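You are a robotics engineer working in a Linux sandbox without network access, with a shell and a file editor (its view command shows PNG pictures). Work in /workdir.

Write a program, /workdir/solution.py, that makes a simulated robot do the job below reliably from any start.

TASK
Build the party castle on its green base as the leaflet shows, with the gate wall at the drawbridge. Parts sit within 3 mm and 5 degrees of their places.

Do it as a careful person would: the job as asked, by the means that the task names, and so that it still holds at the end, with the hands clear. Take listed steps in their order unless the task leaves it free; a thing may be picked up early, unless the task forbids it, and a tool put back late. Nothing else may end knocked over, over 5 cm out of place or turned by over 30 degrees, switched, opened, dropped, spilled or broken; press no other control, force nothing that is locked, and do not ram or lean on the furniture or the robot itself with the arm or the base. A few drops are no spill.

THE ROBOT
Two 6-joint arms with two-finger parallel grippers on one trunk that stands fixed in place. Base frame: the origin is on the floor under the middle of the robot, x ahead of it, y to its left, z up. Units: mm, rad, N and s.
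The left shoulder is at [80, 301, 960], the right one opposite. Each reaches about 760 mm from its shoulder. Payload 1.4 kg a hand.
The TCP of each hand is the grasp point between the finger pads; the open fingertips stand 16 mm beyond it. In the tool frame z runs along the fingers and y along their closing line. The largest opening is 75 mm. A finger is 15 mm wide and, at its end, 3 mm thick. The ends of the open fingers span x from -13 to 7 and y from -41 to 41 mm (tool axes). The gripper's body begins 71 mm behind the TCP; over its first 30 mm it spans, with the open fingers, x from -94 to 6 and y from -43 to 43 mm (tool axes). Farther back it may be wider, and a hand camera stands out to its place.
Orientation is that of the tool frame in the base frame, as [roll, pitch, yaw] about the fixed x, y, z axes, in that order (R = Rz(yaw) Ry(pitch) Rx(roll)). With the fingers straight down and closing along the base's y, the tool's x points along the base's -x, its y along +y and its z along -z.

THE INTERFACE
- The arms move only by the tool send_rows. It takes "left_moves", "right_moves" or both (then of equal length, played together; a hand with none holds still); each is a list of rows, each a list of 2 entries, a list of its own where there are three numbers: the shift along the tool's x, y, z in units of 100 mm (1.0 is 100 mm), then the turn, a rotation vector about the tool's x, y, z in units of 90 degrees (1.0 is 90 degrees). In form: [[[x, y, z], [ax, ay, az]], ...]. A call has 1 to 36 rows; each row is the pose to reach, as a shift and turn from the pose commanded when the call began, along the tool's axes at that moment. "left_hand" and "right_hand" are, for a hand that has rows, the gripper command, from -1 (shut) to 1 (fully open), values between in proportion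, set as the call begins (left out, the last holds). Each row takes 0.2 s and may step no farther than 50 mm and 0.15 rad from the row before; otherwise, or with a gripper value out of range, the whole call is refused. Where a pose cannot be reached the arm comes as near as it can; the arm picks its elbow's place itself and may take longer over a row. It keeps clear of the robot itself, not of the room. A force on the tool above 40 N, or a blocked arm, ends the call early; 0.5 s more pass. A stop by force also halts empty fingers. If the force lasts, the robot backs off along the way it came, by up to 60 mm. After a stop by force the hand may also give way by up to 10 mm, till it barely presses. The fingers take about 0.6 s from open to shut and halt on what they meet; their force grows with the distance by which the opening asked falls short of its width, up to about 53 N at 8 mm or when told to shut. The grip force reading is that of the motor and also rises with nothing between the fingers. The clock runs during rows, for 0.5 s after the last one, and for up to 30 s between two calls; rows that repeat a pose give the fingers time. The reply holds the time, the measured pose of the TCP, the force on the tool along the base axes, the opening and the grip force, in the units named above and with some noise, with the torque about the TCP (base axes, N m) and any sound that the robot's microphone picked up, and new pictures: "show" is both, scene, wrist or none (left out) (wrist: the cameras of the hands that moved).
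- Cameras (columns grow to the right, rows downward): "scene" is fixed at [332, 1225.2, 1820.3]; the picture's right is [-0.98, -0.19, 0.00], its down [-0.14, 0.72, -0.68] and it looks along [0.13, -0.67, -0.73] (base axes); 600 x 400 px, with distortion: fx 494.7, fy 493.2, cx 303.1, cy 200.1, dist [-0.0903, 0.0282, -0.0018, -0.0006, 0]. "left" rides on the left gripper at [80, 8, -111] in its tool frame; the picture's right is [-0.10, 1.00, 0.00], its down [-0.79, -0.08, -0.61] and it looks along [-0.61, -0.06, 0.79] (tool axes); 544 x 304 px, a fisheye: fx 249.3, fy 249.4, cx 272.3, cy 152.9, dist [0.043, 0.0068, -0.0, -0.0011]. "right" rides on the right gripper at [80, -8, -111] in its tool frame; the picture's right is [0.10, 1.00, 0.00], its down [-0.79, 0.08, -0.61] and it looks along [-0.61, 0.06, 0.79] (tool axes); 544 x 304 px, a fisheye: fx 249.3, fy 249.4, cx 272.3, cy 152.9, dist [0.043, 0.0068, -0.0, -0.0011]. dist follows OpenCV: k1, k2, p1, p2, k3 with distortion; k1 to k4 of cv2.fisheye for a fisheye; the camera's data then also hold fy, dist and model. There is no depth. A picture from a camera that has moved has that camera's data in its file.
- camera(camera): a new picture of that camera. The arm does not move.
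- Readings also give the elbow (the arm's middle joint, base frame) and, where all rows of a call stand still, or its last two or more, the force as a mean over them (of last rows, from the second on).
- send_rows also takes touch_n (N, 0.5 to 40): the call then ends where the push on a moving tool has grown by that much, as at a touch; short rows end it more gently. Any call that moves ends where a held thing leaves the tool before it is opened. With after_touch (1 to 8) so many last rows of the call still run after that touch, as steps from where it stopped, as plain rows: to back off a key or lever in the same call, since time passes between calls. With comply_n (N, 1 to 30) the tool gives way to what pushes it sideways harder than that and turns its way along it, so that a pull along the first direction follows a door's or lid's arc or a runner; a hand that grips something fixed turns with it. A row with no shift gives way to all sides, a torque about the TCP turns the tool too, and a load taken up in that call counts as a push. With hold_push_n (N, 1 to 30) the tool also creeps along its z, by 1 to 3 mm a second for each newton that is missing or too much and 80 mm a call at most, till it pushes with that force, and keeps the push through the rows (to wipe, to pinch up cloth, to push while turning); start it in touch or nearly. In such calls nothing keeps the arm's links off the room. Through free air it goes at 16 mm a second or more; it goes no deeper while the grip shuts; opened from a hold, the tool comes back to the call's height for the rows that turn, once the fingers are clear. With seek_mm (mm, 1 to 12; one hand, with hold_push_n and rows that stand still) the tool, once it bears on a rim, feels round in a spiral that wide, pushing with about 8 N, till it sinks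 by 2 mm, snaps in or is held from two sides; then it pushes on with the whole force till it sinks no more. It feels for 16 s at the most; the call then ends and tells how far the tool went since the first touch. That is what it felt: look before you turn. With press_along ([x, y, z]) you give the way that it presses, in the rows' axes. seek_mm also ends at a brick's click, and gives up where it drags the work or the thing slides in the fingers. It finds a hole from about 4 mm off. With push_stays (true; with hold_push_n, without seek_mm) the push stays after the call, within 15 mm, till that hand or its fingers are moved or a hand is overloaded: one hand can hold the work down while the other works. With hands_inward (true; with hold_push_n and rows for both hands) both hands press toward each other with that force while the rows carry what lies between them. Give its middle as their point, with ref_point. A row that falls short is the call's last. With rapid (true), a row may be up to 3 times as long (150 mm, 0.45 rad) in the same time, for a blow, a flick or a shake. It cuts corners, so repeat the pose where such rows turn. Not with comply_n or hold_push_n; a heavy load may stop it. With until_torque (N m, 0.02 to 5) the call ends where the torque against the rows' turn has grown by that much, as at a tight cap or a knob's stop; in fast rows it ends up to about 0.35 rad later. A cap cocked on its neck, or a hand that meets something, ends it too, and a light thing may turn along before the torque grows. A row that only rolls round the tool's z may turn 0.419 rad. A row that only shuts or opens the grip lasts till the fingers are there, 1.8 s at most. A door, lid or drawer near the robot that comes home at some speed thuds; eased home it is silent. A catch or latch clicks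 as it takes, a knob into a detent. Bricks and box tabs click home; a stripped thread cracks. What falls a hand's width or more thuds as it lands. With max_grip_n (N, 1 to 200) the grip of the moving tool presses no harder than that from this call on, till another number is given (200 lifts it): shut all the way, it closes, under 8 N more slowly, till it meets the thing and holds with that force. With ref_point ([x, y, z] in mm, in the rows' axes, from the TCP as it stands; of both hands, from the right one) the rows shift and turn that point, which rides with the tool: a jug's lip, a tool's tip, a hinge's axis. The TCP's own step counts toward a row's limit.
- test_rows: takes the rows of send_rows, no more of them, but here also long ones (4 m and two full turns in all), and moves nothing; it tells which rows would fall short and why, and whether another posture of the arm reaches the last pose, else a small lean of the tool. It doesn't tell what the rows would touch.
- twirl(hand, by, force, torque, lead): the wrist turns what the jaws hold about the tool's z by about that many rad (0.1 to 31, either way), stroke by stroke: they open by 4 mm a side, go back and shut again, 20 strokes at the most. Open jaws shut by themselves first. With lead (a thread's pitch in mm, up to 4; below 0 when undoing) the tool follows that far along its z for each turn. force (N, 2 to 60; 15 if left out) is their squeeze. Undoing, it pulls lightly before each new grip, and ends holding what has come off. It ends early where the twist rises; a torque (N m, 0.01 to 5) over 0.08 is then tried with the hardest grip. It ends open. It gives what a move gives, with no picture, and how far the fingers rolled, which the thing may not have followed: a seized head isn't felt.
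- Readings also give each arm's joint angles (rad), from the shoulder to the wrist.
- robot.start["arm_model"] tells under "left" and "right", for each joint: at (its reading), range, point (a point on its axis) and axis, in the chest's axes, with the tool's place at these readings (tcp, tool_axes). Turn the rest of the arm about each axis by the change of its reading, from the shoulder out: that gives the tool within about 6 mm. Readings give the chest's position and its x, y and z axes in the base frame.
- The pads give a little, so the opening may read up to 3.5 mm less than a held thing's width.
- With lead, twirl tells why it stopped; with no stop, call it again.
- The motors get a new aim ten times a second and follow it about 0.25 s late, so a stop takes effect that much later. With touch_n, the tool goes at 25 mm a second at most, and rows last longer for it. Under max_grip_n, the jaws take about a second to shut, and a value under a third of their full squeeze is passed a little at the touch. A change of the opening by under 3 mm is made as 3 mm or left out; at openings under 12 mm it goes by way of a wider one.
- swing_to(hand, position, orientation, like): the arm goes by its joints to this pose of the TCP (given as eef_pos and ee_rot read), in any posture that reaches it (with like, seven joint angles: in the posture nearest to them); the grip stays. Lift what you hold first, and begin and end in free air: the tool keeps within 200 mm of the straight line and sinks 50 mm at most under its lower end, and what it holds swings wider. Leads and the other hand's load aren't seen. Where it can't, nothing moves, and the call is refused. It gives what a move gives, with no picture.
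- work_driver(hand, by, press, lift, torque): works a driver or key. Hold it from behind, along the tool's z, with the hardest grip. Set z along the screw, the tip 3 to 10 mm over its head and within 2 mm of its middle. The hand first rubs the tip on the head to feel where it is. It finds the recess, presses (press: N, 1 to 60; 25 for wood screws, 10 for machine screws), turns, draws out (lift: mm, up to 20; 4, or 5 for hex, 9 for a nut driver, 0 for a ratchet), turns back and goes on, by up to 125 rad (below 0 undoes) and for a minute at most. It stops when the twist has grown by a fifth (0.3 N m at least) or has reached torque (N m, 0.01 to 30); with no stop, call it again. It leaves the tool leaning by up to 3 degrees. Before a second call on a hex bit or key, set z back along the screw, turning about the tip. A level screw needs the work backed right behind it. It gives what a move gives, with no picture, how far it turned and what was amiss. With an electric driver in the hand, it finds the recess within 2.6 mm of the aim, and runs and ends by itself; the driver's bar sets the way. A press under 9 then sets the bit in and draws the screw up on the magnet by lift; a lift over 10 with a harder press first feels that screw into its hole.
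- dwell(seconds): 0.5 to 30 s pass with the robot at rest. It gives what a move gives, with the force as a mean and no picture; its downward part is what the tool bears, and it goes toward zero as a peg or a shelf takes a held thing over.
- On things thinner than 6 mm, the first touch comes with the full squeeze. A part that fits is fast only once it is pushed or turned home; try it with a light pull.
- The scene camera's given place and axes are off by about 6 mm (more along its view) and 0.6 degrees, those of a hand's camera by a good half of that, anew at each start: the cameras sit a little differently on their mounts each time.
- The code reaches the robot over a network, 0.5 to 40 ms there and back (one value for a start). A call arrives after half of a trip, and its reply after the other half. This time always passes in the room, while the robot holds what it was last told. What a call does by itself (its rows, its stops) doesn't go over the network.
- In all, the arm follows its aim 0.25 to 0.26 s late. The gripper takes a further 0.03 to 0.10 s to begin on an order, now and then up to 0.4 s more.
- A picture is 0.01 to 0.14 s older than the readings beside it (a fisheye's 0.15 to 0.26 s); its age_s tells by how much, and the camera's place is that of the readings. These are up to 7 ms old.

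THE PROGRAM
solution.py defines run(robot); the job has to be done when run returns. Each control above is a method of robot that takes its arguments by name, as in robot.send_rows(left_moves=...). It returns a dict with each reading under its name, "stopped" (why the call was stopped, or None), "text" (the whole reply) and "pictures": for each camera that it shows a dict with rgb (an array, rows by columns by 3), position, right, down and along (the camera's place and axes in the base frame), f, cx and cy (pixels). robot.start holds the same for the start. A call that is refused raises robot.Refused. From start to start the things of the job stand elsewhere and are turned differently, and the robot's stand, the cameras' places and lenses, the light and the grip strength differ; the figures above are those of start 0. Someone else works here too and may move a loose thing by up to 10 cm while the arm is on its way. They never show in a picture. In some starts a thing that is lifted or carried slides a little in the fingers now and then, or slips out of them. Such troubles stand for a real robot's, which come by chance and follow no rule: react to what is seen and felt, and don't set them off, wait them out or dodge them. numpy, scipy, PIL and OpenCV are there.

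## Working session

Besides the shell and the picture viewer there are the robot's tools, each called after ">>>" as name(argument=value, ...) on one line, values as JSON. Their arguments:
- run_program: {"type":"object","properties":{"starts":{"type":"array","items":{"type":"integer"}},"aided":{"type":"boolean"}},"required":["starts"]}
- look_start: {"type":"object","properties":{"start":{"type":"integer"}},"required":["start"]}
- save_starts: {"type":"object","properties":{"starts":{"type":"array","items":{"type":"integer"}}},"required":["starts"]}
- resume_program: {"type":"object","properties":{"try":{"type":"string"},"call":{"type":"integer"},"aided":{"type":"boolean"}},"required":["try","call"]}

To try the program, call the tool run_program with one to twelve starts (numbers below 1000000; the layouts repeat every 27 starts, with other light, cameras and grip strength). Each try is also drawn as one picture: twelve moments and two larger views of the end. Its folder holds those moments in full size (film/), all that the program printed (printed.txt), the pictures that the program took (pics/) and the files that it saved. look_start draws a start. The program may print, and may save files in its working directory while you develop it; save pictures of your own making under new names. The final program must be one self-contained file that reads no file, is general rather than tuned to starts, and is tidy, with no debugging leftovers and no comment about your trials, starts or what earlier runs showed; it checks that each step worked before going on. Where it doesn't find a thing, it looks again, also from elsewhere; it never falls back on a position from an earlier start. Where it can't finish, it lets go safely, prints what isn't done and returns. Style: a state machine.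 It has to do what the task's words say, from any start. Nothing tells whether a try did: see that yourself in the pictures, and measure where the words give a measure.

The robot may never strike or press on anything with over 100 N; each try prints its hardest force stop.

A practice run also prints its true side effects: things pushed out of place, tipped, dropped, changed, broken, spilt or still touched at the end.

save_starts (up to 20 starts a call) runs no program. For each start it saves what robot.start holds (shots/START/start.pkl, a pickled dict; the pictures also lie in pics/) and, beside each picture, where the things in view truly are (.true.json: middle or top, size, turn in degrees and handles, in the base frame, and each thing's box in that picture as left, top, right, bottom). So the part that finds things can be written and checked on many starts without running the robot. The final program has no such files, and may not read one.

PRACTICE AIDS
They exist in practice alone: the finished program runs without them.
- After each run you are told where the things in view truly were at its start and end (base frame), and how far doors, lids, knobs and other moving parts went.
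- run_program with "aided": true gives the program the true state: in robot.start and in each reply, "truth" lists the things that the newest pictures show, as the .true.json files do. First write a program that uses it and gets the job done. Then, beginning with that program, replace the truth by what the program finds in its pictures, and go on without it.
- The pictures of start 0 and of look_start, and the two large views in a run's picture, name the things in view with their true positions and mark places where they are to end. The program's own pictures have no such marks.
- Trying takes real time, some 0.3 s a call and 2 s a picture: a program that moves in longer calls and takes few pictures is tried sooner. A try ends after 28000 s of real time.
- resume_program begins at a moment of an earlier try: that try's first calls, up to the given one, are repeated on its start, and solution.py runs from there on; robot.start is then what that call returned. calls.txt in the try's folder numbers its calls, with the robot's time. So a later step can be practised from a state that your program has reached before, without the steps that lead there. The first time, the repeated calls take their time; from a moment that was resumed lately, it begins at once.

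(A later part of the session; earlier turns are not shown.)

```bash
cd /workdir && cat src/e_calibration.py src/f_space.py src/g_driver.py
```

```text
# ---------------------------------------------------------------- calibration

TABLE = 730.0
BASE_TOP = TABLE + BASE_HEIGHT
PLAY = np.array([3.2, 0, 0, 0, 0.7, 0.6]) * 1e-3  # backlash of the joints that carry no weight
GIVE = np.array([0, 0.085, 0.06, 0.06, 0.06, 0.06])  # share of a motor's strain that its gear takes up
SAG = np.array([0, 1.15, 0, 9.0, 11.0, 0]) * 1e-3  # rad for each N m


class Calibration:
    """How an arm's true joint angles differ from its readings, and where its camera sits on the hand."""

    # How large each error is likely to be: joint offsets, sag, the hand's seat on the arm, the arm's on the trunk.
    SPREAD = np.array([0.012, 0.01, 0.01, 0.05, 0.04, 0.04] + [4e-4, 1e-3, 3e-3, 3e-3]
                      + [1.0, 1.2, 1.2, 0.003, 0.008, 0.008] + [12, 5, 3, 0.003, 0.015, 0.002])

    def __init__(self, sign, mount):
        self.sign, self.mount = sign, mount
        self.set(np.zeros(len(self.SPREAD)))

    def set(self, values):
        self.values = values
        self.offsets, self.sag = values[:6], SAG + np.concatenate([[0], values[6:10], [0]])
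        self.seat = nudge(np.eye(4), values[10:16])
        self.root = nudge(frame(hub(self.sign)), values[16:]) @ frame(-hub(self.sign))

    def forward(self, joints):
        return self.root @ forward(self.sign, joints) @ self.seat

    def backward(self, tool):
        return backward(self.sign, inverse(self.root) @ tool @ inverse(self.seat))

    def leeway(self, joints):
        """How far the motors' aims would be from their limits, in rad."""
        return leeway(joints - self.offsets) - 0.03

    def bias(self, joints):
        return self.offsets + self.sag * weight_torques(self.sign, joints)

    def true_joints(self, read, strain):
        """`strain` is how far each motor's aim lies beyond its reading."""
        return read + self.bias(read) - PLAY * np.tanh(strain / 0.004) - GIVE * strain

    def camera(self, read, strain):
        return self.forward(self.true_joints(read, strain)) @ self.mount


Fix = collections.namedtuple("Fix", "calibration read strain from_base root_weight")


def base_fix(calibration, view, base, covariance):
    """What a picture tells of the camera's place over the base."""
    weight = np.linalg.inv(covariance + np.linalg.inv(spread(0.35, 0.08)))
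    return Fix(calibration, view.read, view.strain, inverse(base.pose) @ view.pose, np.linalg.cholesky(weight).T)


def calibrate(calibrations, fixes, base):
    """Finds the arms' errors and the base's place that agree best with all the fixes; returns each fix's miss."""
    size, start = len(Calibration.SPREAD), base.pose
    groups = [[fix for fix in fixes if fix.calibration is calibration] for calibration in calibrations]

    def misses(values):
        base.pose = standing(*start[:2, 3] + 30 * values[:2], BASE_TOP, yaw_of(start) + 0.2 * values[2])
        rows = []
        for calibration, own, scaled in zip(calibrations, groups, values[3:].reshape(-1, size)):
            calibration.set(scaled * Calibration.SPREAD)
            if own:
                cameras = calibration.camera(np.array([fix.read for fix in own]), np.array([fix.strain for fix in own]))
                rows += [fix.root_weight @ difference(camera, base.pose @ fix.from_base) for fix, camera in zip(own, cameras)]
        return np.concatenate(rows)

    values = np.concatenate([np.zeros(3)] + [calibration.values / Calibration.SPREAD for calibration in calibrations])
    for _ in range(5):
        miss = misses(values)
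        slope = np.array([misses(values + step) - miss for step in 1e-3 * np.eye(len(values))]).T * 1e3
        sizes = norm(miss.reshape(-1, 6))
        weighted = slope / np.repeat(1 + (sizes / max(4, 2 * np.median(sizes))) ** 2, 6)[:, None]
        values = values - np.linalg.solve(weighted.T @ slope + np.eye(len(values)), weighted.T @ miss + values)
    return norm(misses(values).reshape(-1, 6))


# ---------------------------------------------------------------- free space

ROOMY = 22.0  # the clearance that free moves keep, in mm
LIMB_RADII = (40, 46, 40)
TOUCH = 3.0  # fingertips may come so much nearer to the table and the boards than to other things
TABLE_TOP = Body(frame((0, 0, TABLE - TOUCH)), Shape([box((-500, 1500), (-1500, 1500), (-100, 0))]))
TRUNK = [Body(np.eye(4), Shape([box((-200, 172), (-436, 436), (700, 864))]))] + [
    Body(frame(hub(sign)), Shape([turned([(52, -120), (52, 45)], 12)])) for sign in SIDES.values()]


def clustered(balls, size=32):
    """Splits balls (x, y, z, radius) into equally long groups of near neighbours."""
    if len(balls) <= size:
        return [balls[np.arange(size) % len(balls)]]
    order = np.argsort(balls[:, np.ptp(balls[:, :3], axis=0).argmax()], kind="stable")
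    half = size * math.ceil(len(balls) / size / 2)
    return clustered(balls[order[:half]], size) + clustered(balls[order[half:]], size)


def skin_balls(solids, spacing, radius):
    points = np.vstack([solid.skin(spacing)[0] for solid in solids])
    return np.column_stack([points, np.full(len(points), radius)])


@functools.lru_cache(maxsize=None)
def hand_balls(sign, opening):
    """The hand as groups of balls: fine at the fingertips, coarser and with more to spare farther back."""
    solids = hand_shape(opening).solids
    pieces = [(solids[i:i + 1], spacing, radius) for finger in (0, 4)
              for i, spacing, radius in ((finger, 4.5, 0), (finger + 1, 7, 2), (finger + 2, 11, 4), (finger + 3, 13, 5))]
    pieces += [(solids[8:], 15, 6), (wrist_shape(sign).solids[:1], 24, 9), (wrist_shape(sign).solids[1:], 14, 5)]
    return np.array([group for piece in pieces for group in clustered(skin_balls(*piece))])


@functools.lru_cache(maxsize=None)
def part_balls(shape):
    return np.array(clustered(skin_balls([Solid(shape.corners)], 9, 0)))


class Space:
    """Tells how far a hand, what it holds and its arm are from a set of bodies."""

    def __init__(self, arm, bodies, opening, load=None):
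        """`load` is the held part as a body in the tool frame."""
        self.arm, self.bodies = arm, bodies
        self.balls = hand_balls(arm.sign, 3 * math.ceil(min(opening, FULL_OPENING) / 3))
        if load:
            held = part_balls(load.shape).copy()
            held[..., :3] = apply(load.pose, held[..., :3])
            self.balls = np.vstack([self.balls, held])
        self.centres = (self.balls[..., :3].min(1) + self.balls[..., :3].max(1)) / 2
        self.radii = (norm(self.balls[..., :3] - self.centres[:, None]) + self.balls[..., 3]).max(1)

    def hand_clearance(self, tools, bodies, most):
        """The least distance of the hand from some bodies for each of some tool poses, up to `most`."""
        least = np.full(len(tools), most, float)
        centres = self.centres @ tools[:, :3, :3].transpose(0, 2, 1) + tools[:, None, :3, 3]
        low, high = centres.min(1) - self.radii.max() - most, centres.max(1) + self.radii.max() + most
        for body in bodies:
            corners = body.corners
            near = np.flatnonzero((low < corners.max(0)).all(1) & (high > corners.min(0)).all(1) & (least > -10))
            if not len(near):
                continue
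            rough = body.distance(centres[near].reshape(-1, 3)).reshape(len(near), -1) - self.radii
            poses, groups = np.nonzero(rough < least[near, None])
            if len(poses):
                poses, balls = near[poses], self.balls[groups]
                points = balls[..., :3] @ tools[poses, :3, :3].transpose(0, 2, 1) + tools[poses, None, :3, 3]
                np.minimum.at(least, poses, (body.distance(points.reshape(-1, 3)).reshape(len(poses), -1) - balls[..., 3]).min(1))
        return least

    def clearance(self, postures, most=ROOMY):
        """The same for postures, with the forearm too; the hand keeps off the robot's own body as the readings have it."""
        postures = np.asarray(postures)
        calibration = self.arm.calibration
        tools, places = links(self.arm.sign, postures - calibration.offsets)
        least = np.minimum(self.hand_clearance(calibration.forward(postures), self.bodies, most), self.hand_clearance(tools, TRUNK, most))
        shoulder, elbow, pitch, roll = np.moveaxis(places, 1, 0)
        beads = np.stack([elbow + (pitch - elbow) * share for share in np.linspace(0, 1, 8)] + [(pitch + roll) / 2], 1)
        low, high = beads.min((0, 1)) - LIMB_RADII[1] - most, beads.max((0, 1)) + LIMB_RADII[1] + most
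        for body in self.bodies:
            corners = body.corners
            if (low < corners.max(0)).all() and (high > corners.min(0)).all():
                distances = body.distance(beads.reshape(-1, 3)).reshape(len(beads), -1)
                least = np.minimum(least, distances.min(1) - LIMB_RADII[1])
        centres = self.centres @ tools[:, :3, :3].transpose(0, 2, 1) + (tools[:, :3, 3] - shoulder)[:, None]
        upper = (elbow - shoulder)[:, None]
        shares = np.clip((centres * upper).sum(2) / UPPER_ARM ** 2, 0, 1)
        return np.minimum(least, (norm(centres - shares[..., None] * upper) - self.radii).min(1) - LIMB_RADII[0] - 5)


def travel(sign, postures):
    """How far the hand has gone at each posture of a path, in mm, with turns counted by the hand's far end."""
    tools = forward(sign, postures)
    cosines = ((tools[1:, :3, :3] * tools[:-1, :3, :3]).sum((1, 2)) - 1) / 2
    steps = np.maximum(norm(np.diff(tools[:, :3, 3], axis=0)), 330 * np.arccos(np.clip(cosines, -1, 1)))
    return np.concatenate([[0], np.cumsum(steps + 1e-9)])


def filled(sign, postures, spacing):
    """A path through the postures in even steps of the joints."""
    path = [postures[0]]
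    for start, end in itertools.pairwise(postures):
        count = math.ceil(travel(sign, np.linspace(start, end, 5))[-1] / spacing)
        path += list(np.linspace(start, end, count + 1)[1:])


def stride(postures, start):
    """A rough measure of the way from `start` to each posture, in mm."""
    return norm((postures - start) * [450, 450, 350, 280, 250, 250])


def route(space, start, goal):
    """A path between two postures and its clearances, or None; it may begin and end close to things."""
    sign, calibration, chance = space.arm.sign, space.arm.calibration, np.random.default_rng(0)
    first, last = space.clearance([start, goal])

    def raised(posture, height):
        return np.maximum(posture - np.array([0, 1.0, 0.25, -0.6, 0, 0]) * height / 450, LOWEST + 0.02)

    def drawn_in(posture):
        return np.concatenate([posture[:1], space.arm.parked[1:4], posture[4:]])

    heights = sorted(itertools.product((0, 45, 100, 170), repeat=2), key=sum)
    detours = [[raised(start, up), raised(goal, down)] for up, down in heights]
    detours += [[raised(start, up), drawn_in(start), drawn_in(goal), raised(goal, up)] for up in (60, 150)]
    detours += [[via + chance.normal(0, 0.05 + k / 600, 6) for via in detours[chance.integers(1, len(detours))]]
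                for k in range(250)]
    for vias in detours:
        if calibration.leeway(np.array(vias)).min() < min(0, *calibration.leeway(np.array([start, goal]))):
            continue
        path = filled(sign, [start, *vias, goal], 14)
        gone = travel(sign, path)
        needed = np.minimum(ROOMY, np.minimum(first + 0.12 * gone, last + 0.12 * (gone[-1] - gone))) - 1.5
        if (space.clearance(path[2::5]) >= needed[2::5]).all() if len(path) > 2 else True:
            clearances = space.clearance(path, 2 * ROOMY)
            if (clearances >= needed).all():
                return path, clearances
    return None


def lookouts(arm, target, nearest, farthest, chance, count=4000):
    """Random postures that have a point in clear view above the fingers, and the camera's place in each."""
    mount = arm.calibration.mount
    bearing = math.atan2(*(target - hub(arm.sign))[1::-1])
    axes = tool_axes(bearing + chance.uniform(-2, 2, count), chance.uniform(-45, 65, count) * DEG)
    axes = axes @ turns(0, chance.uniform(-0.5, 0.5, count))
    spots = unit(np.column_stack([chance.uniform(-0.55, 0.55, count), chance.uniform(-0.36, -0.08, count), np.ones(count)]))
    eyes = target - (axes @ mount[:3, :3] @ spots[..., None])[..., 0] * chance.uniform(nearest, farthest, (count, 1))
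    tools = np.tile(np.eye(4), (count, 1, 1))
    tools[:, :3, :3], tools[:, :3, 3] = axes, eyes - axes @ mount[:3, 3]
    postures = arm.calibration.backward(tools)
    kept = (arm.calibration.leeway(postures) > 0.08) & (eyes[:, 2] > target[2])
    return postures[kept], eyes[kept]


# ---------------------------------------------------------------- driving an arm

DRAG = np.array([7.5, 21.0, 15.0, 13.0, 11.5, 11.5]) * 1e-3  # how far a moving joint trails its aim
DROOP = np.array([0.0, 3.0, 4.0, 0.0, 0.0, 0.0]) * 1e-3  # how far it hangs beyond its aim in the mean
ROW_LIMIT, ROW_SHIFT, ROW_TURN = 36, 48.0, 0.14


class Trouble(Exception):
    """A step did not work, and things may no longer be where they were."""


class Arm:
    """One arm with its gripper and camera. Postures are true joint angles unless they are named `read` or `aim`."""

    def __init__(self, robot, side):
        self.robot, self.side, self.sign = robot, side, SIDES[side]
        self.note(robot.start)
        self.aim = self.read
        self.picture = robot.start["pictures"][side]
        self.given_mount = inverse(forward(self.sign, self.read)) @ camera_pose(self.picture)
        self.calibration = Calibration(self.sign, self.given_mount)
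        self.parked = backward(self.sign, frame((265, 330 * self.sign, 1020), tool_axes(0.1 * self.sign, 0.1)))
        self.other = None  # the other arm
        self.load = None  # the part in the fingers
        self.hold = None  # its pose in the tool frame

    def note(self, reply):
        axes = Rotation.from_euler("xyz", reply[self.side + "_ee_rot"]).as_matrix()
        self.read = backward(self.sign, frame(reply[self.side + "_eef_pos"], axes))
        self.opening = min(max(reply[self.side + "_grip_width"], 0.0), FULL_OPENING)
        self.force = np.array(reply[self.side + "_contact_force"])

    @property
    def strain(self):
        return np.clip(self.aim - self.read, -2.5 * DRAG, 2.5 * DRAG)

    @property
    def joints(self):
        return self.calibration.true_joints(self.read, self.strain)

    @property
    def tool(self):
        return self.calibration.forward(self.joints)

    def bodies(self, joints=None, opening=None):
        """The arm as it stands, or as it would in another posture, for what it obstructs and hides."""
        joints = self.joints if joints is None else joints
        tool = self.calibration.forward(joints)
        places = apply(self.calibration.root, links(self.sign, joints)[1])
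        return [Body(tool, hand_shape(round(self.opening if opening is None else opening))), Body(tool, wrist_shape(self.sign)),
                *(limb(start, end, radius) for start, end, radius in zip(places, places[1:], LIMB_RADII))]

    def synchronise(self):
        """Makes the pose that the robot is commanded to known, by commanding the one it stands at."""
        tool = forward(self.sign, self.read)
        self.aim = self.read
        self.note(self.robot.swing_to(hand=self.side, position=tool[:3, 3].tolist(),
                                      orientation=Rotation.from_matrix(tool[:3, :3]).as_euler("xyz").tolist()))

    def send(self, aims, opening=None, **options):
        """Plays motor aims as rows, filling in more where a step is too long."""
        rows, last = [], self.aim
        for aim in aims:
            step = difference(forward(self.sign, aim), forward(self.sign, last))
            count = math.ceil(max(1.0, 1.04 * norm(step[:3]) / ROW_SHIFT, 1.04 * norm(step[3:]) / ROW_TURN))
            rows += [last + (aim - last) * (k + 1) / count for k in range(count)]
            last = aim
        if opening is not None:
            options[self.side + "_hand"] = float(np.clip(2 * opening / FULL_OPENING - 1, -1, 1))
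        for first in range(0, len(rows), ROW_LIMIT):
            batch = np.array(rows[first:first + ROW_LIMIT])
            steps = inverse(forward(self.sign, self.aim)) @ forward(self.sign, batch)
            moves = [[(step[:3, 3] / 100).tolist(), (rotvec(step[:3, :3]) / (math.pi / 2)).tolist()] for step in steps]
            reply = self.robot.send_rows(**{self.side + "_moves": moves}, **options)
            self.note(reply)
            self.aim = self.read if reply["stopped"] else batch[-1]
            if self.load:
                self.load.pose = self.tool @ self.hold
            if reply["stopped"]:
                raise Trouble(reply["stopped"])
            if "out of reach" in reply["text"]:
                self.synchronise()
                raise Trouble(next(line for line in reply["text"].splitlines() if "out of reach" in line))

    def aim_for(self, joints, way=0.0):
        """The motor aims that bring the joints to these angles when they come moving in this way (-1 to 1 each)."""
        return joints - self.calibration.bias(joints) - DROOP + DRAG * way

    def follow(self, path, pace, **options):
        """Goes along a path at `pace` mm a row (one value, or one for each posture), leading each joint by its drag."""
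        gone = travel(self.sign, path)
        pace = np.minimum(pace, 12 + 0.9 * np.minimum(gone, gone[-1] - gone))
        times = np.concatenate([[0], np.cumsum(np.diff(gone) * 2 / (pace[1:] + pace[:-1]))])
        moments = np.linspace(0, times[-1], math.ceil(times[-1]) + 1)
        rows = np.stack([np.interp(moments, times, angles) for angles in path.T], -1)
        ways = np.clip(np.diff(rows, axis=0) / 6e-4, -1, 1)
        aims = list(self.aim_for(rows[1:], ways))
        self.send(aims + aims[-1:] * 2 + [self.aim_for(rows[-1], 0.6 * ways[-1])], **options)

    def line(self, tool, pace, **options):
        """Takes the tool straight to a pose."""
        start = self.tool
        step = difference(tool, start)
        path = self.calibration.backward(np.array([nudge(start, step * share) for share in np.linspace(0, 1, 9)]))
        if self.calibration.leeway(path).min() < -0.1:
            raise Trouble("a straight move is out of reach")
        self.follow(path, pace, **options)

    def grip(self, opening, rows=4, **options):
        self.send([self.aim] * rows, opening, **options)

    def gripper(self):
        """The hand as its own camera has it."""
        return Body(inverse(self.calibration.mount), hand_shape(round(self.opening)))

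    def camera(self, joints):
        return Camera(self.picture, self.calibration.forward(joints) @ self.calibration.mount, self.gripper())

    def look(self):
        self.picture = self.robot.camera(camera=self.side)["pictures"][self.side]
        self.read = backward(self.sign, camera_pose(self.picture) @ inverse(self.given_mount))
        view = View(self.picture, self.calibration.camera(self.read, self.strain), self.gripper(), self.other.bodies())
        view.arm, view.read, view.strain = self, self.read, self.strain
        return view
```

```bash
cd /workdir && cat src/i_finding.py src/j_planning.py
```

```text
# ---------------------------------------------------------------- finding things


class Thing(Body):
    """A part of the castle, or a fixture."""

    def __init__(self, kind, pose):
        super().__init__(pose, SHAPES[kind])
        self.kind = kind


def paint_of(view, paint):
    return likeness(view.image, PAINT_TABLE[PAINT_NAMES.index(paint)])


def agreement(sightings, body, limit=1.0):
    """How many of a body's edge points are found where they should be, and what share of those in view that is."""
    own = [sighting for sighting in sightings if sighting.body is body]
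    count = sum(sighting.agreeing(limit) for sighting in own)
    return count, count / max(1, sum(len(sighting.points) for sighting in own))


def spot_base(view):
    """The base's pose, flat on the table, from one picture that shows nearly all of it; or None."""
    mask = cv2.morphologyEx((paint_of(view, "green") > 0.5).astype(np.uint8), cv2.MORPH_OPEN, np.ones((3, 3)))
    _, labels, sizes, _ = cv2.connectedComponentsWithStats(cv2.dilate(mask, np.ones((9, 9))))
    found = []
    for label in np.argsort(-sizes[1:, cv2.CC_STAT_AREA])[:3] + 1:
        pixels = np.argwhere((labels == label) & (mask > 0))[:, ::-1]
        middle, sides, angle = cv2.minAreaRect(view.on_level(pixels, BASE_TOP - 3)[:, :2].astype(np.float32))
        if min(sides) < 150 or max(sides) > 300:
            continue
        for quarter in range(4):
            base = Thing("base", standing(*middle, BASE_TOP, (angle + 90 * quarter) * DEG))
            sightings, _ = fit([view], [base], [Belief(base, spread(25, [3, 3, 8]))], reaches=(20, 12, 8, 4, 2, 1.5))
            found.append((*agreement(sightings, base), base.pose))
    count, share, pose = max(found, key=lambda entry: entry[0], default=(0, 0, None))
    return standing(*pose[:2, 3], BASE_TOP, yaw_of(pose)) if count > 100 and share > 0.55 else None


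def locate(thing, views, others, weight, reaches=(10, 6, 3, 1.5)):
    """Fits one thing to the nearest pictures that show it; returns its agreement with them."""
    probes = apply(thing.pose, LOOKS[thing.kind].corners)
    near = sorted(views, key=lambda view: norm(view.pose[:3, 3] - thing.centre))
    shown = [copy.copy(view) for view in itertools.islice((view for view in near if view.shows(probes).mean() > 0.4), 7)]
    beliefs = [Belief(thing, weight)] + [Belief(view, spread(0.7, 0.15)) for view in shown]
    sightings = fit(shown, [thing], beliefs, others, reaches)[0]
    count, share = agreement(sightings, thing)
    return count - 0.7 * max((sighting.agreeing() for sighting in sightings), default=0), share


# How each kind is picked out: its paint, the corners of a convex patch of that, and the ways that it may rest,
# each as its lean, the heights over the table and the turns to try.
Look = collections.namedtuple("Look", "paint corners rests")
WALL_RESTS = [(0, (9,), range(0, 180, 12)), (90, (4, 20), range(0, 360, 20))]
ROOF_RESTS = [(0, (0, 9, 18), (0,)), (15, (0,), range(0, 360, 45)), (116, (4, 18), range(0, 360, 30))]
FLAG_RESTS = [(0, (7,), range(0, 360, 15)), (90, (4, 18), range(0, 360, 20)), (-90, (4, 18), range(0, 360, 20))]
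LOOKS = {
    "base": Look("green", rectangle((-105, 105), (-110, 110)), []),
    "tower": Look("cream", box((-22, 22), (-22, 22), (0, TOWER_HEIGHT)).corners, []),
    "wall": Look("grey", box((-WALL_HALF, WALL_HALF), (-3, 3), (0, WALL_HEIGHT - 4)).corners, WALL_RESTS),
    "gate": Look("pink", box((-WALL_HALF, WALL_HALF), (-3, 3), (0, GATE_HEIGHT - 4)).corners, WALL_RESTS),
    "blue roof": Look("blue", SHAPES["blue roof"].corners[::4], ROOF_RESTS),
    "purple roof": Look("purple", SHAPES["purple roof"].corners[::4], ROOF_RESTS),
    "flag": Look("yellow", SHAPES["flag"].solids[1].corners, FLAG_RESTS),
    "rack": Look("board", rectangle((-139, 139), (-134, 134), BOARD_HEIGHT), []),
    "stand": Look("board", rectangle((-139, 139), (-134, 134), BOARD_HEIGHT), []),
    "leaflet": Look("green", apply(PAGE, PAGE_PATCHES[0]), [(0, (0,), range(-40, 41, 5))]),
}
HOLDERS = {"rack": (("wall", "gate"), RACK_PLACES), "stand": (("flag",), STAND_PLACES)}
FIXTURES = ("leaflet", *HOLDERS)
COMPASS = np.array(circle(1, 0, 12))[:, :2]
WINDOW_SPOTS = np.array([apply(turn(Z, quarter * math.pi / 2), (side * WINDOW_MIDDLE, -TOWER_HALF, np.mean(WINDOW_HEIGHTS)))
                         for quarter in range(4) for side in (-1, 1)])


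def placed_at(poses, points):
    return np.asarray(points, float) @ poses[:, :3, :3].transpose(0, 2, 1) + poses[:, None, :3, 3]


def read_off(view, values, pixels):
    """A map's values at pixels, and which of those the picture shows."""
    columns, rows = np.moveaxis(np.clip(np.round(pixels), 0, view.size - 1).astype(int), -1, 0)
    return values[rows, columns], view.contains(pixels) & view.open_pixels[rows, columns]


def filling(views, maps, poses, corners):
    """How well the paint in the pictures fills the outline of a convex patch at each pose, and ends there."""
    places = placed_at(poses, corners)
    total, count = np.zeros(len(poses)), np.zeros(len(poses))
    outward = np.vstack([COMPASS, unit(COMPASS + np.roll(COMPASS, 1, 0))])
    for view, values in zip(views, maps):
        near = np.flatnonzero(view.shows(places.mean(1)) & (norm(places.mean(1) - view.pose[:3, 3]) < 600))
        pixels = view.project(places[near])
        rim = np.take_along_axis(pixels, (pixels @ COMPASS.T).argmax(1)[..., None], 1)
        rim = np.hstack([rim, (rim + np.roll(rim, 1, 1)) / 2])
        inside, seen = read_off(view, values, 0.75 * rim + 0.25 * rim.mean(1, keepdims=True))
        outside = read_off(view, values, rim + 4 * outward)[0]
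        total[near] += (inside * (1 - 0.7 * outside) * seen).mean(1)
        count[near] += seen.mean(1)
    return total / (count + 1)


def blobs(view, values, least, most):
    """The middles of the patches in a map that have between so many pixels."""
    _, _, sizes, middles = cv2.connectedComponentsWithStats(((values > 0.5) & view.open_pixels).astype(np.uint8))
    return middles[1:][(sizes[1:, cv2.CC_STAT_AREA] >= least) & (sizes[1:, cv2.CC_STAT_AREA] <= most)]


def resting(kind, lean):
    """The pose of a thing that is tipped about its x axis by so many degrees and rests on the level z = 0."""
    pose = turn(X, lean * DEG)
    return shifted(pose, -Z * apply(pose, SHAPES[kind].corners)[:, 2].min())


def blob_guesses(kind, views, maps):
    """Poses that put the middle of a thing's paint on the middle of a patch, for each way that it may rest."""
    rests = np.reshape([standing(0, 0, TABLE + height, yaw * DEG) @ resting(kind, lean)
                        for lean, heights, yaws in LOOKS[kind].rests for height in heights for yaw in yaws], (-1, 4, 4))
    middles = placed_at(rests, LOOKS[kind].corners).mean(1)
    for view, values in zip(views, maps):
        for pixel in blobs(view, values, 15 if kind == "flag" else 150, 30000):
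            poses = rests.copy()
            poses[:, :3, 3] += view.on_level(pixel, middles[:, 2]) - middles
            yield from poses


def window_map(view):
    """Where a picture has small patches that are more purple than the cream round them."""
    logs = np.log(view.image + 4)
    blue = cv2.GaussianBlur(logs[..., 2] - logs[..., 1], (0, 0), 0.8)
    peaks = cv2.morphologyEx(blue, cv2.MORPH_TOPHAT, np.ones((15, 15)))
    return ramp(peaks, 0.2, 0.12) * ramp(blue, 0.03, 0.1) * (logs[..., 0] > logs[..., 1] + 0.03)


def tower_guesses(views, maps):
    """Poses of a tower, upright, leaning or lying, whose upper face has its windows on two patches."""
    middle = WINDOW_SPOTS[:2].mean(0)
    for view, values in zip(views, maps):
        pixels = blobs(view, values, 5, 700)
        for lean in (0, 25, 55, 78, 90, 105):
            rest = shifted(resting("tower", -lean), Z * (TABLE + 4))
            places = view.on_level(pixels, apply(rest, middle)[2])
            gaps = places[:, None] - places
            for i, j in np.argwhere(abs(norm(gaps) - 2 * WINDOW_MIDDLE) < 4.5):
                pose = turn(Z, math.atan2(gaps[i, j, 1], gaps[i, j, 0])) @ rest
                pose = shifted(pose, (places[i] + places[j]) / 2 - apply(pose, middle))
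                if apply(inverse(pose), view.pose[:3, 3])[1] < -2 * TOWER_HALF:
                    yield pose


def holder_guesses(kind, known):
    """Poses of a part in each place of its holder, or of a holder round each of its parts."""
    for holder, (kinds, places) in HOLDERS.items():
        for thing, place in itertools.product(known, places):
            if thing.kind == holder and kind in kinds:
                yield thing.pose @ place
            elif thing.kind in kinds and kind == holder:
                for pose in (thing.pose @ turn(Z, half) @ inverse(place) for half in (0, math.pi)):
                    yield standing(*pose[:2, 3], TABLE, yaw_of(pose))


def guesses(kind, views, known):
    """Likely poses of a thing of this kind, the likeliest first."""
    maps = [paint_of(view, LOOKS[kind].paint) for view in views]
    windows = [window_map(view) for view in views] if kind == "tower" else []
    held = list(holder_guesses(kind, known))
    poses = np.reshape([*held, *blob_guesses(kind, views, maps), *tower_guesses(views, windows)], (-1, 4, 4))
    favour = 0.3 * (np.arange(len(poses)) < len(held))
    kept = (abs(poses[:, 0, 3] - 510) < 390) & (abs(poses[:, 1, 3] - 100) < 700)
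    poses = poses[kept]
    scores = filling(views, maps, poses, LOOKS[kind].corners) + favour[kept]
    if windows:
        hits, seen = zip(*(read_off(view, cv2.dilate(values, np.ones((5, 5))), view.project(placed_at(poses, WINDOW_SPOTS)))
                           for view, values in zip(views, windows)))
        scores += (np.array(hits) * seen).sum((0, 2)) / (np.sum(seen, (0, 2)) + 8)
    order = np.argsort(-scores)
    return poses[order[scores[order] > 0.15]]


def overlap(thing, other):
    """Whether two things would be in the same place; boards only count among themselves."""
    if (thing.kind in HOLDERS) != (other.kind in HOLDERS):
        return False
    cores = [apply(body.pose, 0.7 * body.shape.edges[::8, :3] + 0.3 * body.shape.centre) for body in (thing, other)]
    near = 6 if thing.kind == other.kind else -4
    return min(thing.distance(cores[1]).min(), other.distance(cores[0]).min()) < near


def search(kind, count, views, known):
    """Up to so many things of a kind that the pictures show besides the known ones."""
    found, tried = [], []
    weight = spread([10, 10, 0.5], [0.1, 0.1, 6]) if kind in FIXTURES else spread(8, 10)
    for pose in guesses(kind, views, known):
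        thing, corners = Thing(kind, pose), apply(pose, LOOKS[kind].corners)
        if any(norm(corners[:, None] - earlier).min(1).max() < 9 for earlier in tried):
            continue
        if any(overlap(thing, other) for other in known) or sum(overlap(thing, entry[2]) for entry in found) >= 3:
            continue
        tried.append(corners)
        points, share = locate(thing, views, known, weight)
        if VERBOSE: print('   try',kind,pose[:3,3],round(lean_of(pose)/DEG),'->',thing.pose[:3,3],round(lean_of(thing.pose)/DEG),points,round(share,2))
        if points > 30 and share > 0.45 and not any(overlap(thing, other) for other in known):
            found.append((points * share ** 2, share, thing))
        best = []
        for _, share, thing in sorted(found, key=lambda entry: -entry[0]):
            if len(best) < count and not any(overlap(thing, other) for _, other in best):
                best.append((share, thing))
        if len(tried) >= 6 + 7 * count or sum(share > 0.8 for share, _ in best) == count:
            break
    return [thing for _, thing in best] if tried else []


VERBOSE = False


# ---------------------------------------------------------------- grasps and plans

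SNUG = 3.5  # the least clearance of a hand at a grasp, in mm
BACK_OFF, LIFT, HOVER = 55.0, 28.0, 14.0
REGRASP_COST = 12.0
FLAG_DEPTH = 18.0

# A way to hold a part: the tool's pose and the point between the pads in the part's frame, the part's width there,
# how much wider the fingers are to open, and how little it is liked.
Grasp = collections.namedtuple("Grasp", "tool pinch width spare cost")


def grasp(pinch, pad, axes, width, spare, cost):
    return Grasp(frame(pinch, axes) @ frame(np.negative(pad)), np.array(pinch, float), width, spare, cost)


def tower_grasps():
    return [grasp((0, 0, height), (-5, 0, 2), tool_axes(0.0, tilt * DEG), 2 * TOWER_HALF, 26,
                  ((tilt - 20) / 40) ** 2 + (82 - height) / 25)
            for height in (82, 62, 42) for tilt in np.arange(-120, 121, 7.5)]


def wall_grasps(height):
    faces = [grasp((x, 0, height - 13), (-3, 0, 7), tool_axes(0.0, tilt * DEG), WALL_THICK, 26, ((tilt - 20) / 40) ** 2 + abs(x) / 25)
             for x in (-42, -28, -14, 0, 14, 28, 42) for tilt in np.arange(-60, 91, 7.5)]
    flat = rotation(X * math.pi / 2)
    edges = [grasp((x, 0, height / 2), (6 * np.sign(tilt), 0, 14.5), flat @ tool_axes(0.0, tilt * DEG), height, 13, 8)
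             for x in (-30, 30) for tilt in (-30, -15, 0, 15, 30, 45)]
    return faces + edges * (height < FULL_OPENING - 8)


def roof_grasps():
    return [grasp((0, 0, 2.5 + 6 * (abs(math.cos(tilt)) + abs(math.sin(tilt)))), (0, 0, 10), tool_axes(0.0, tilt),
                  2 * ROOF_RADIUS, 21, ((tilt / DEG - 15) / 40) ** 2) for tilt in np.arange(-150, 151, 7.5) * DEG]


def flag_grasps():
    return [grasp((2, 0, 50), (-2, 0, 7), tool_axes(heading, tilt * DEG), 2 * POLE_RADIUS, 24, ((tilt - 20) / 40) ** 2)
            for heading in (0.0, math.pi) for tilt in np.arange(-45, 91, 7.5)]


def skews(axis, most, step, price):
    """Turns by which the fingers may stand askew to a part, which then turns into line as they shut; with their costs."""
    return [(rotation(axis * sign * angle * DEG), price * (angle / most) ** 1.5 + 0.5, angle * DEG)
            for angle in np.arange(step, most + 1, step) for sign in (-1, 1)]


class Handling:
    """How a kind of part may be gripped, and how exactly it has to be brought to its place."""

    def __init__(self, grasps, symmetry, askew, force, play, rests=()):
        self.grasps, self.force, self.play, self.rests = grasps, force, play, rests
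        self.tools = np.array([each.tool for each in grasps])
        self.pinches = np.array([each.pinch for each in grasps])
        self.costs = np.array([each.cost for each in grasps])
        self.openings = np.array([each.width + each.spare for each in grasps])
        self.symmetries = np.array([turn(Z, k * 2 * math.pi / symmetry) for k in range(symmetry)])
        self.skews = [(np.eye(3), 0.0, 0.0), *askew]


ROOF_HANDLING = Handling(roof_grasps(), 24, [], 25, 1.0, [(0, (0,))])
HANDLING = {
    "tower": Handling(tower_grasps(), 4, skews(Z, 24, 12, 3) + skews(X, 30, 10, 4), 30, 0.5,
                      [(0, (0, 30, 60)), (90, range(0, 360, 30))]),
    "wall": Handling(wall_grasps(WALL_HEIGHT), 2, skews(X, 28, 4, 14), 25, 0.6),
    "gate": Handling(wall_grasps(GATE_HEIGHT), 2, skews(X, 28, 4, 14), 25, 0.6),
    "blue roof": ROOF_HANDLING, "purple roof": ROOF_HANDLING,
    "flag": Handling(flag_grasps(), 1, skews(Z, 56, 8, 5), 20, 0.8),
}

# A place in the castle: the part's pose in the base's frame, and how far above that it enters its socket, grooves or hole.
Slot = collections.namedtuple("Slot", "name kind pose depth")
CORNERS = ("front left", "front right", "back right", "back left")
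TOWER_TOP = TOWER_HEIGHT - SOCKET_DEPTH
STEPS = [
    [Slot(f"{name} tower", "tower", standing(x, y, -SOCKET_DEPTH), SOCKET_DEPTH) for name, (x, y) in zip(CORNERS, SOCKETS)],
    [Slot(f"{name} wall", "wall", standing(x, y, 0, yaw * DEG), TOWER_TOP)
     for name, x, y, yaw in (("left", -70, 5, 90), ("right", 70, 5, 90), ("back", 0, 75, 0))],
    [Slot("gate", "gate", standing(0, -65, 0), TOWER_TOP)],
    [Slot(f"{name} roof", f"{colour} roof", standing(x, y, TOWER_TOP), PEG_HEIGHT)
     for name, (x, y), colour in zip(CORNERS, SOCKETS, ("purple", "blue", "purple", "blue"))],
    [Slot(f"{name} flag", "flag", standing(x, y, TOWER_TOP + ROOF_HEIGHT - FLAG_DEPTH), FLAG_DEPTH)
     for name, (x, y) in zip(CORNERS, SOCKETS)],
]


def backed_off(tools, distance):
    """Tool poses drawn away from a part, half upward and half back along the fingers."""
    poses = np.array(tools)
    poses[..., :3, 3] += distance * unit(Z - poses[..., :3, 2])
    return poses


def ease(arm, bodies, tools, opening, rises):
    """The cost of coming to each tool pose, of leaving it, and of rising from it by the given heights; inf if it can't."""
    costs, index = np.full(len(tools), np.inf), np.arange(len(tools))
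    moves = [lambda poses: poses, lambda poses: backed_off(poses, BACK_OFF), lambda poses: backed_off(poses, 20)]
    moves += [functools.partial(shifted, shift=Z * rise) for rise in rises]
    postures, slack = [], np.full(len(tools), 1.0)
    for move in moves:
        joints = np.full((len(tools), 6), np.nan)
        joints[index] = arm.calibration.backward(move(tools[index]))
        slack[index] = np.minimum(slack[index], arm.calibration.leeway(joints[index]))
        index = index[slack[index] > 0]
        postures.append(joints)
    space, room = Space(arm, bodies, opening), np.full(len(tools), 12.0)
    for joints in postures:
        if len(index):
            room[index] = np.minimum(room[index], space.clearance(joints[index], 12.0))
            index = index[room[index] >= SNUG]
    costs[index] = 4 * ((12 - room[index]) / 8.5) ** 2 + 3 * np.maximum(0, 1 - slack[index] / 0.3) ** 2
    return costs


class Options:
    """For each arm and each grasp of a part, the cheapest way found to have the hand there."""

    def __init__(self, handling):
        self.costs = np.full((2, len(handling.grasps)), np.inf)
        self.tools = np.zeros(self.costs.shape + (4, 4))
        self.openings, self.notes = np.zeros(self.costs.shape), np.zeros(self.costs.shape)

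    def offer(self, arms, bodies, tools, openings, rises, cost=0.0, note=0.0):
        """Tries tool poses (by symmetry and grasp) and keeps those that are cheaper than what is known."""
        for (side, arm), opening in itertools.product(enumerate(arms), np.unique(openings)):
            grasps = np.flatnonzero((openings == opening) & (self.costs[side] > cost))
            if len(grasps):
                costs = cost + ease(arm, bodies, tools[:, grasps].reshape(-1, 4, 4), opening, rises).reshape(len(tools), -1)
                better = costs.min(0) < self.costs[side, grasps]
                grasps, best = grasps[better], costs.argmin(0)[better]
                self.costs[side, grasps], self.tools[side, grasps] = costs.min(0)[better], tools[best, grasps]
                self.openings[side, grasps], self.notes[side, grasps] = opening, note


def pick_options(arms, bodies, part):
    """The ways to take a part where it is; the notes tell the angle of the skew."""
    handling = HANDLING[part.kind]
    options = Options(handling)
    for twist, cost, angle in handling.skews:
        tools = handling.tools.copy()
        tools[:, :3, :3] = twist @ tools[:, :3, :3]
        tools[:, :3, 3] = handling.pinches + (tools[:, :3, 3] - handling.pinches) @ twist.T
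        openings = np.minimum(handling.openings + 6 * round(9 * math.sin(angle)), FULL_OPENING)
        options.offer(arms, bodies + [part], (part.pose @ handling.symmetries)[:, None] @ tools, openings, [LIFT], cost, angle)
    options.costs += handling.costs
    return options


def slot_options(arms, bodies, base, slot):
    """The ways to let go of a part in its place; the notes tell how far it then still has to slide down."""
    handling = HANDLING[slot.kind]
    options = Options(handling)
    openings = np.minimum(handling.openings, [each.width + 18 for each in handling.grasps])
    variants = [(np.eye(4), 0.0, 0.0)]
    if slot.depth > 60:
        variants += [(frame(Z * short), short / 5, short) for short in (8, 16, 24, 32)]
    if slot.kind == "flag":
        variants += [(turn(X, lean * DEG), 1 + abs(lean) / 2, 0.0) for lean in (-3, 3, -6, 6)]
    for change, cost, short in variants:
        tools = (base.pose @ slot.pose @ change @ handling.symmetries)[:, None] @ handling.tools
        top = slot.depth + HOVER - short
        options.offer(arms, bodies, tools, openings, np.linspace(top, 0, math.ceil(top / 30), endpoint=False), cost, short)
    options.costs += handling.costs
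    return options


def rest_options(arms, bodies, kind, pose):
    """The ways to set a part down at a pose, which are also ways to take it up from there."""
    handling = HANDLING[kind]
    options = Options(handling)
    options.offer(arms, bodies, (pose @ handling.symmetries)[:, None] @ handling.tools, handling.openings, [LIFT])
    options.costs += handling.costs / 2
    return options


def cheapest(first, second):
    """The cost, arm and grasp of the best way that suits both."""
    total = first.costs + second.costs
    return total.min(), *np.unravel_index(total.argmin(), total.shape)
```

```bash
cd /workdir && cat src/y_workshop.py dev/sim.py dev/t28.py dev/env.py dev/keep.py dev/fake.py dev/m_survey.py dev/build.sh dev/t27.py
```

```text
# ---------------------------------------------------------------- the robot at its table

UNSEEN = [Body(np.eye(4), Shape([box((170, 1500), (-1500, 1500), (600, 852))])),
          Body(np.eye(4), Shape([box((560, 1500), (-1500, 1500), (600, 1500))]))]
SURVEY = {"left": [(260, 300), (260, 560), (440, 600), (450, 330), (640, 590), (650, 360), (560, 470), (330, 440)],
          "right": [(270, -180), (280, -400), (460, -420), (460, -200), (650, -350), (620, -160), (370, -300)]}


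class Workshop:
    """Both arms, what is known of the things round them, and the moves and looks that every step is made of."""

    def __init__(self, robot):
        self.arms = [Arm(robot, side) for side in SIDES]
        self.arms[0].other, self.arms[1].other = self.arms[::-1]
        self.chance = np.random.default_rng(0)
        self.base = None
        self.parts = []
        self.fixtures = list(UNSEEN)

    def things(self):
        return [thing for thing in [self.base, *self.parts] if thing]

    def obstacles(self, without=()):
        held = [arm.load for arm in self.arms]
        return [TABLE_TOP, *(body for body in self.fixtures + self.things() if body not in held and body not in without)]

    def space(self, arm):
        """Everything that an arm has to keep clear of as things stand."""
        other = arm.other.bodies() + ([arm.other.load] if arm.other.load else [])
        return Space(arm, self.obstacles() + other, arm.opening, arm.load and Body(arm.hold, arm.load.shape))

    def move(self, arm, posture):
        found = route(self.space(arm), arm.joints, posture)
        if found is None:
            raise Trouble(f"no free way for the {arm.side} arm")
        path, clearances = found
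        arm.follow(path, np.clip(10 + clearances, 14, 44))

    def park(self, arm):
        if stride(arm.parked, arm.joints) > 30:
            self.move(arm, arm.parked)
            arm.synchronise()

    def lookout(self, arm, points, distances, cost):
        """The free posture of least cost(postures, eyes) that shows most of the points, or None."""
        postures, eyes = lookouts(arm, np.mean(points, 0), *distances, self.chance)
        space, order = self.space(arm), np.argsort(cost(postures, eyes))
        for first in range(0, len(order), 40):
            batch = postures[order[first:first + 40]]
            for posture in batch[space.clearance(batch) >= ROOMY]:
                if arm.camera(posture).unhidden(points, arm.other.bodies()).mean() > 0.85:
                    return posture
        return None

    def look_down(self, arm, points, distances):
        """A picture of the points from as steeply above as the arm conveniently can."""
        target = np.mean(points, 0)
        posture = self.lookout(arm, points, distances, lambda postures, eyes: (
            0.25 * stride(postures, arm.joints) + 400 * np.arccos(unit(eyes - target)[:, 2])))
        if posture is None:
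            return []
        self.move(arm, posture)
        return [arm.look()]

    def find_base(self):
        for (x, y), arm in itertools.product([(440, 55), (520, 150), (360, -50), (400, 200), (520, -80)], self.arms):
            views = self.look_down(arm, np.add(circle(150, BASE_TOP, 8), (x, y, 0)), (400, 470))
            pose = spot_base(views[0]) if views else None
            self.park(arm)
            if pose is not None:
                return pose
        return None

    def base_views(self, arm, count):
        """Pictures of the base from postures as unlike one another as can be."""
        taken, views = [arm.joints], []
        rim = apply(self.base.pose, circle(90, 0, 8))
        for _ in range(count):
            posture = self.lookout(arm, rim, (170, 380), lambda postures, eyes: (
                0.2 * stride(postures, taken[-1]) - np.min([stride(postures, earlier) for earlier in taken], 0)))
            if posture is not None:
                self.move(arm, posture)
                taken.append(posture)
                views.append(arm.look())
        self.park(arm)
        return views

    def calibrate(self):
        """Finds where each camera sits from its view of the fingers, and each arm's errors from views of the base."""
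        views = []
        for arm in self.arms:
            own = self.base_views(arm, 12)
            first, fingers = own[0], Body(np.eye(4), hand_shape(round(arm.opening)))
            for view in own:
                view.pose, view.screens, view.gripper = arm.given_mount, [], Body(frame((0, 0, -1000)), fingers.shape)
            fit(own[:8], [fingers], [Belief(first, spread(3, 0.35))]
                + [Belief(view, spread(0.001, 0.001), np.eye(4), first) for view in own[1:8]], reaches=(12, 8, 4, 2, 1.5))
            arm.calibration.mount = first.pose
            views += own
        for reaches in ((25, 15, 8, 4, 2, 1.5), (12, 8, 4, 2, 1.5), (8, 4, 2, 1.5)):
            fixes = []
            for view in views:
                calibration = view.arm.calibration
                view.pose, view.gripper = calibration.camera(view.read, view.strain), view.arm.gripper()
                sightings, covariances = fit([view], [self.base], [Belief(view, spread(15, 4))], reaches=reaches)
                count, share = agreement(sightings, self.base)
                if count > 150 and share > 0.7:
                    fixes.append(base_fix(calibration, view, self.base, covariances[view]))
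            misses = calibrate([arm.calibration for arm in self.arms], fixes, self.base) if fixes else []
        for view in views:
            view.pose = view.arm.calibration.camera(view.read, view.strain)
        self.calibration_views = views
        return fixes, misses

    def survey_views(self):
        views = []
        for arm in self.arms:
            for x, y in SURVEY[arm.side]:
                views += self.look_down(arm, np.add(circle(80, TABLE + 40, 8), (x, y, 0)), (270, 400))
            self.park(arm)
        return views
# offline layouts from the truth files
exec(open('/workdir/dev/env.py').read()); exec(open('/workdir/dev/fake.py').read())
def layout(s):
    w=Workshop(Recorder(Fake(s))); T=truth(s); w.parts=[]
    for a in w.arms: a.read=a.aim=a.parked.copy()
    for t in T:
        k=t['kind']; P=standing(*t['centre'],t['yaw']*DEG)
        if k=='tower' and t['tilt']>30: P=P@turn(Y,t['tilt']*DEG*LYING.get((s,int(t['centre'][0])),1))
        b=Thing(k,P@frame(-SHAPES[k].centre))
        if k=='base': w.base=b
        else: w.parts.append(b)
    g=[b for b in w.parts if b.kind=='gate'][0]; f=[b for b in w.parts if b.kind=='flag'][0]
    flat=lambda P:standing(*P[:2,3],730,yaw_of(P))
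    w.fixtures=[Thing('rack',flat(g.pose@inverse(RACK_PLACES[1]))),Thing('stand',flat(f.pose@inverse(STAND_PLACES[0])))]
    x=max(f.pose[0,3]+320,max(b.corners[:,0].max() for b in w.parts if b.kind=='tower' and b.centre[1]<620)+(5 if s!=26 else -25))
    w.fixtures.append(Thing('leaflet',standing(x,f.pose[1,3]+120,730)))
    for b in w.parts:
        if 'roof' in b.kind: b.pose[2,3]=739 if b.pose[2,3]>731 else 730
    return w
LYING={}
exec(open('/workdir/dev/sim.py').read())
for s in eval(sys.argv[1]):
    w=layout(s); t=time.time(); out=[]; loose=list(w.parts)
    for step in STEPS:
        slots=list(step)
        while slots:
            B=w.obstacles(); 
            worst=[slot_options(w.arms,B+[Thing(o.kind,w.base.pose@o.pose) for o in slots if o is not sl],w.base,sl).costs.min() for sl in slots]
            sl=slots[int(np.argmax(worst))]; D=slot_options(w.arms,B,w.base,sl); res=[]
            for p in loose:
                if p.kind==sl.kind:
                    P=pick_options(w.arms,w.obstacles([p]),p); res.append((cheapest(P,D),p,P))
            (c,a,g),p,P=min(res,key=lambda r:(r[0][0],r[2].costs.min()))
            tag=sl.kind[0].upper() if sl.kind!='gate' else 'G'
            f=lambda O:''.join('LR'[i] for i in range(2) if np.isfinite(O.costs[i].min())) or '-'
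            out.append(f"{tag}{'LR'[a]}{c:.0f}"+(f"s{P.notes[a,g]/DEG:.0f}" if P.notes[a,g] else '')+(f"d{D.notes[a,g]:.0f}" if D.notes[a,g] else '') if np.isfinite(c) else f'{tag}[{f(P)}>{f(D)}]')
            loose.remove(p); slots.remove(sl); p.pose=w.base.pose@sl.pose
    print(s,' '.join(out),'%.0fs'%(time.time()-t),flush=True)
import glob,json
for _f in sorted(glob.glob('/workdir/src/[a-z]_*.py'))+['/workdir/dev/keep.py']: exec(compile(open(_f).read(),_f,'exec'),globals())
KIND={'castle base':'base','castle tower':'tower','castle wall':'wall','gate wall':'gate','castle flag':'flag'}
def truth(start):
    T={}
    for c in ['scene','left','right']:
        for t in json.load(open(f'/workdir/shots/{start%27}/pics/000_{c}.true.json'))['things']: T[(t['name'],tuple(t['centre']))]=t
    for t in T.values(): t['kind']=KIND.get(t['name']) or ('blue roof' if t['centre'][1]>0 else 'purple roof')
    return sorted(T.values(),key=lambda t:(t['kind'],t['centre'][0]))


# dev only
import pickle, time, os, glob, io, sys, traceback
np.set_printoptions(precision=2, suppress=True, linewidth=220)
G_=globals()
def fmt(d): return np.round(d*[1,1,1,1/DEG,1/DEG,1/DEG],1)
class Recorder:
    def __init__(s, robot, first=0):
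        s.robot=robot; s.Refused=robot.Refused; s.start=robot.start; s.calls=first; s.pics={'left':0,'right':0}; s.clock=0; s.log=[]
    def __getattr__(s,name):
        def call(**kw):
            s.calls+=1
            r=getattr(s.robot,name)(**kw); s.clock=r.get('clock',s.clock); s.last=r
            for h,p in r.get('pictures',{}).items(): s.pics[h]+=1; p['number']=s.calls
            return r
        return call
class Keeper(pickle.Pickler):
    def persistent_id(s,o):
        if isinstance(o,type) and G_.get(o.__name__) is o and o.__module__==Recorder.__module__: return ('class',o.__name__)
        if isinstance(o,Recorder): return ('robot',)
        if isinstance(o,Shape):
            for k,v in SHAPES.items():
                if v is o: return ('shape',k)
            if hasattr(o,'made'): return ('made',)+o.made
        if isinstance(o,np.ndarray) and o.shape==(304,544,3):
            return ('image',str(o.dtype),cv2.imencode('.jpg',np.clip(o,0,255).astype(np.uint8),[1,97,cv2.IMWRITE_JPEG_SAMPLING_FACTOR,cv2.IMWRITE_JPEG_SAMPLING_FACTOR_444])[1].tobytes())
class Taker(pickle.Unpickler):
    robot=None
    def persistent_load(s,p):
        if p[0]=='class': return G_[p[1]]
        if p[0]=='robot': return s.robot
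        if p[0]=='shape': return SHAPES[p[1]]
        if p[0]=='made': return G_[p[1]](*p[2])
        if p[0]=='image': return cv2.imdecode(np.frombuffer(p[2],np.uint8),1).astype(p[1])
def _mark(name):
    f=G_[name]
    def g(*a): o=f(*a); o.made=(name,a); return o
    G_[name]=g
for _n in('hand_shape','wrist_shape','limb_shape'): _mark(_n)
def keep(o,path):
    with open(path,'wb') as f: Keeper(f).dump(o)
def take(path,robot=None):
    with open(path,'rb') as f: t=Taker(f); t.robot=robot; return t.load()
def overlay(v,sightings=(),sc=2,lim=1.0,box=None):
    im=cv2.resize(np.clip(v.image,0,255).astype(np.uint8),None,fx=sc,fy=sc,interpolation=cv2.INTER_CUBIC); P=[]
    for s in sightings:
        if s.view is not v or not len(s.points): continue
        uv=(v.project(apply(s.body.pose,s.points))+.5)*sc-.5; m=np.full(len(uv),np.nan); m[s.found]=s.misses()[0]; P.append(uv)
        for u,e in zip(uv,m):
            c=(255,0,0) if np.isnan(e) else (255,255,0) if abs(e)>lim else (0,255,255)
            x,y=int(round(u[0])),int(round(u[1])); im[max(y,0):max(y+1+(sc>2),0),max(x,0):max(x+1+(sc>2),0)]=c
    if box and P:
        c=(P[0].min(0)+P[0].max(0))/2; im=cv2.getRectSubPix(im,(box,box),(int(c[0]),int(c[1])))
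    return im[::-1,::-1].copy()
def sheet(ims,cols,out='/workdir/viz/a.png',labels=None):
    H=max(i.shape[0] for i in ims);W=max(i.shape[1] for i in ims)
    ims=[cv2.copyMakeBorder(i,0,H-i.shape[0],0,W-i.shape[1],0) for i in ims]
    for k,i in enumerate(ims): cv2.putText(i,str(labels[k] if labels else k),(3,14),0,.5,(255,255,0),1)
    while len(ims)%cols: ims.append(np.zeros_like(ims[0]))
    cv2.imwrite(out,np.vstack([np.hstack(ims[i:i+cols]) for i in range(0,len(ims),cols)])[:,:,::-1])
# kinematic stand-in for the robot, to check code paths offline
class Fake:
    class Refused(Exception): pass
    def __init__(s,start):
        s.start=pickle.load(open(f'/workdir/shots/{start}/start.pkl','rb')); s.r=dict(s.start,stopped=None,text=''); s.T={h:frame(s.start[h+'_eef_pos'],Rotation.from_euler('xyz',s.start[h+'_ee_rot']).as_matrix()) for h in SIDES}
        s.m={h:inverse(s.T[h])@camera_pose(s.start['pictures'][h]) for h in SIDES}; s.t=0
    def reply(s):
        for h in SIDES: s.r[h+'_eef_pos']=s.T[h][:3,3]; s.r[h+'_ee_rot']=Rotation.from_matrix(s.T[h][:3,:3]).as_euler('xyz')
        s.r['clock']=s.t; return dict(s.r,pictures={})
    def swing_to(s,**k): return s.reply()
    def send_rows(s,**k):
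        for h in SIDES:
            if h+'_moves' in k:
                a,b=k[h+'_moves'][-1]; s.T[h]=s.T[h]@frame(np.array(a)*100,rotation(np.array(b)*math.pi/2)); s.t+=.5+.2*len(k[h+'_moves'])
        return s.reply()
    def camera(s,camera):
        P=s.T[camera]@s.m[camera]; return dict(pictures={camera:dict(s.start['pictures'][camera],position=P[:3,3],right=P[:3,0],down=P[:3,1],along=P[:3,2])})
def run(robot):
    rec=Recorder(robot); w=Workshop(rec); t=time.process_time()
    LAG=[]
    f0=Arm.follow
    def follow(a,path,pace,**o):
        f0(a,path,pace,**o); LAG.append((a.sign,path[-1],path[-1]-path[max(-3,-len(path))],a.joints-path[-1],a.read,a.aim))
    Arm.follow=follow
    for a in w.arms: a.synchronise()
    for a in w.arms: w.park(a)
    w.base=Thing('base',w.find_base()); print('base',w.base.pose[:2,3],round(yaw_of(w.base.pose)/DEG),rec.clock)
    fx,m=w.calibrate(); print(len(fx),np.round(np.sort(m)[[len(m)//2,-3,-1]],1),w.base.pose[:2,3],round(yaw_of(w.base.pose)/DEG,1),rec.clock)
    w.views=w.survey_views(); w.lag=LAG; w.call=rec.calls
    print(len(w.views),rec.clock,'cpu',round(time.process_time()-t),rec.calls)
    keep(w,'w.pkl')
#!/bin/sh
# build.sh [dev main file]
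cd /workdir
if [ -n "$1" ]; then cat src/[a-z]_*.py dev/keep.py "$@" > solution.py; else cat src/[a-z]_*.py > solution.py; fi
python3 -m py_compile solution.py
exec(open('/workdir/dev/env.py').read())
def compare(w,things,st):
    T=truth(st); tb=[t for t in T if t['kind']=='base'][0]
    M=standing(*tb['centre'][:2],748,tb['yaw']*DEG)@inverse(w.base.pose); out=[]
    for t in T:
        if t['kind']=='base': continue
        c=[b for b in things if b.kind==t['kind']]
        b=min(c,key=lambda b:norm(apply(M,b.centre)-t['centre']),default=None)
        if b is None or norm(apply(M,b.centre)-t['centre'])>15: out.append(f"MISS {t['kind']}{t['centre']}"); continue
        e=apply(M,b.centre)-t['centre']; l=lean_of(b.pose)/DEG-t['tilt']
        if norm(e)>4 or abs(l)>3.5: out.append(f"{t['kind']}{np.int32(t['centre'])}{e.round().astype(int)}L{l:.0f}")
    return ' '.join(out)
if __name__=='__main__':
  VERBOSE=len(sys.argv)>2
  for r in sorted(glob.glob(sys.argv[1]+'/w.pkl')):
    w=take(r); st=int(r.split('start')[1].split('/')[0]); known=[w.base]; tt=[]
    for k,n in (('leaflet',1),('gate',1),('rack',1),('wall',3),('blue roof',2),('purple roof',2),('tower',4),('flag',1),('stand',1),('flag',3)):
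        t=time.time(); f=search(k,n,w.views+w.calibration_views,known); known+=f; tt.append(f'{k[:3]}{len(f)}:{time.time()-t:.1f}')
    print(st,*tt); print('    ',compare(w,known,st))
```

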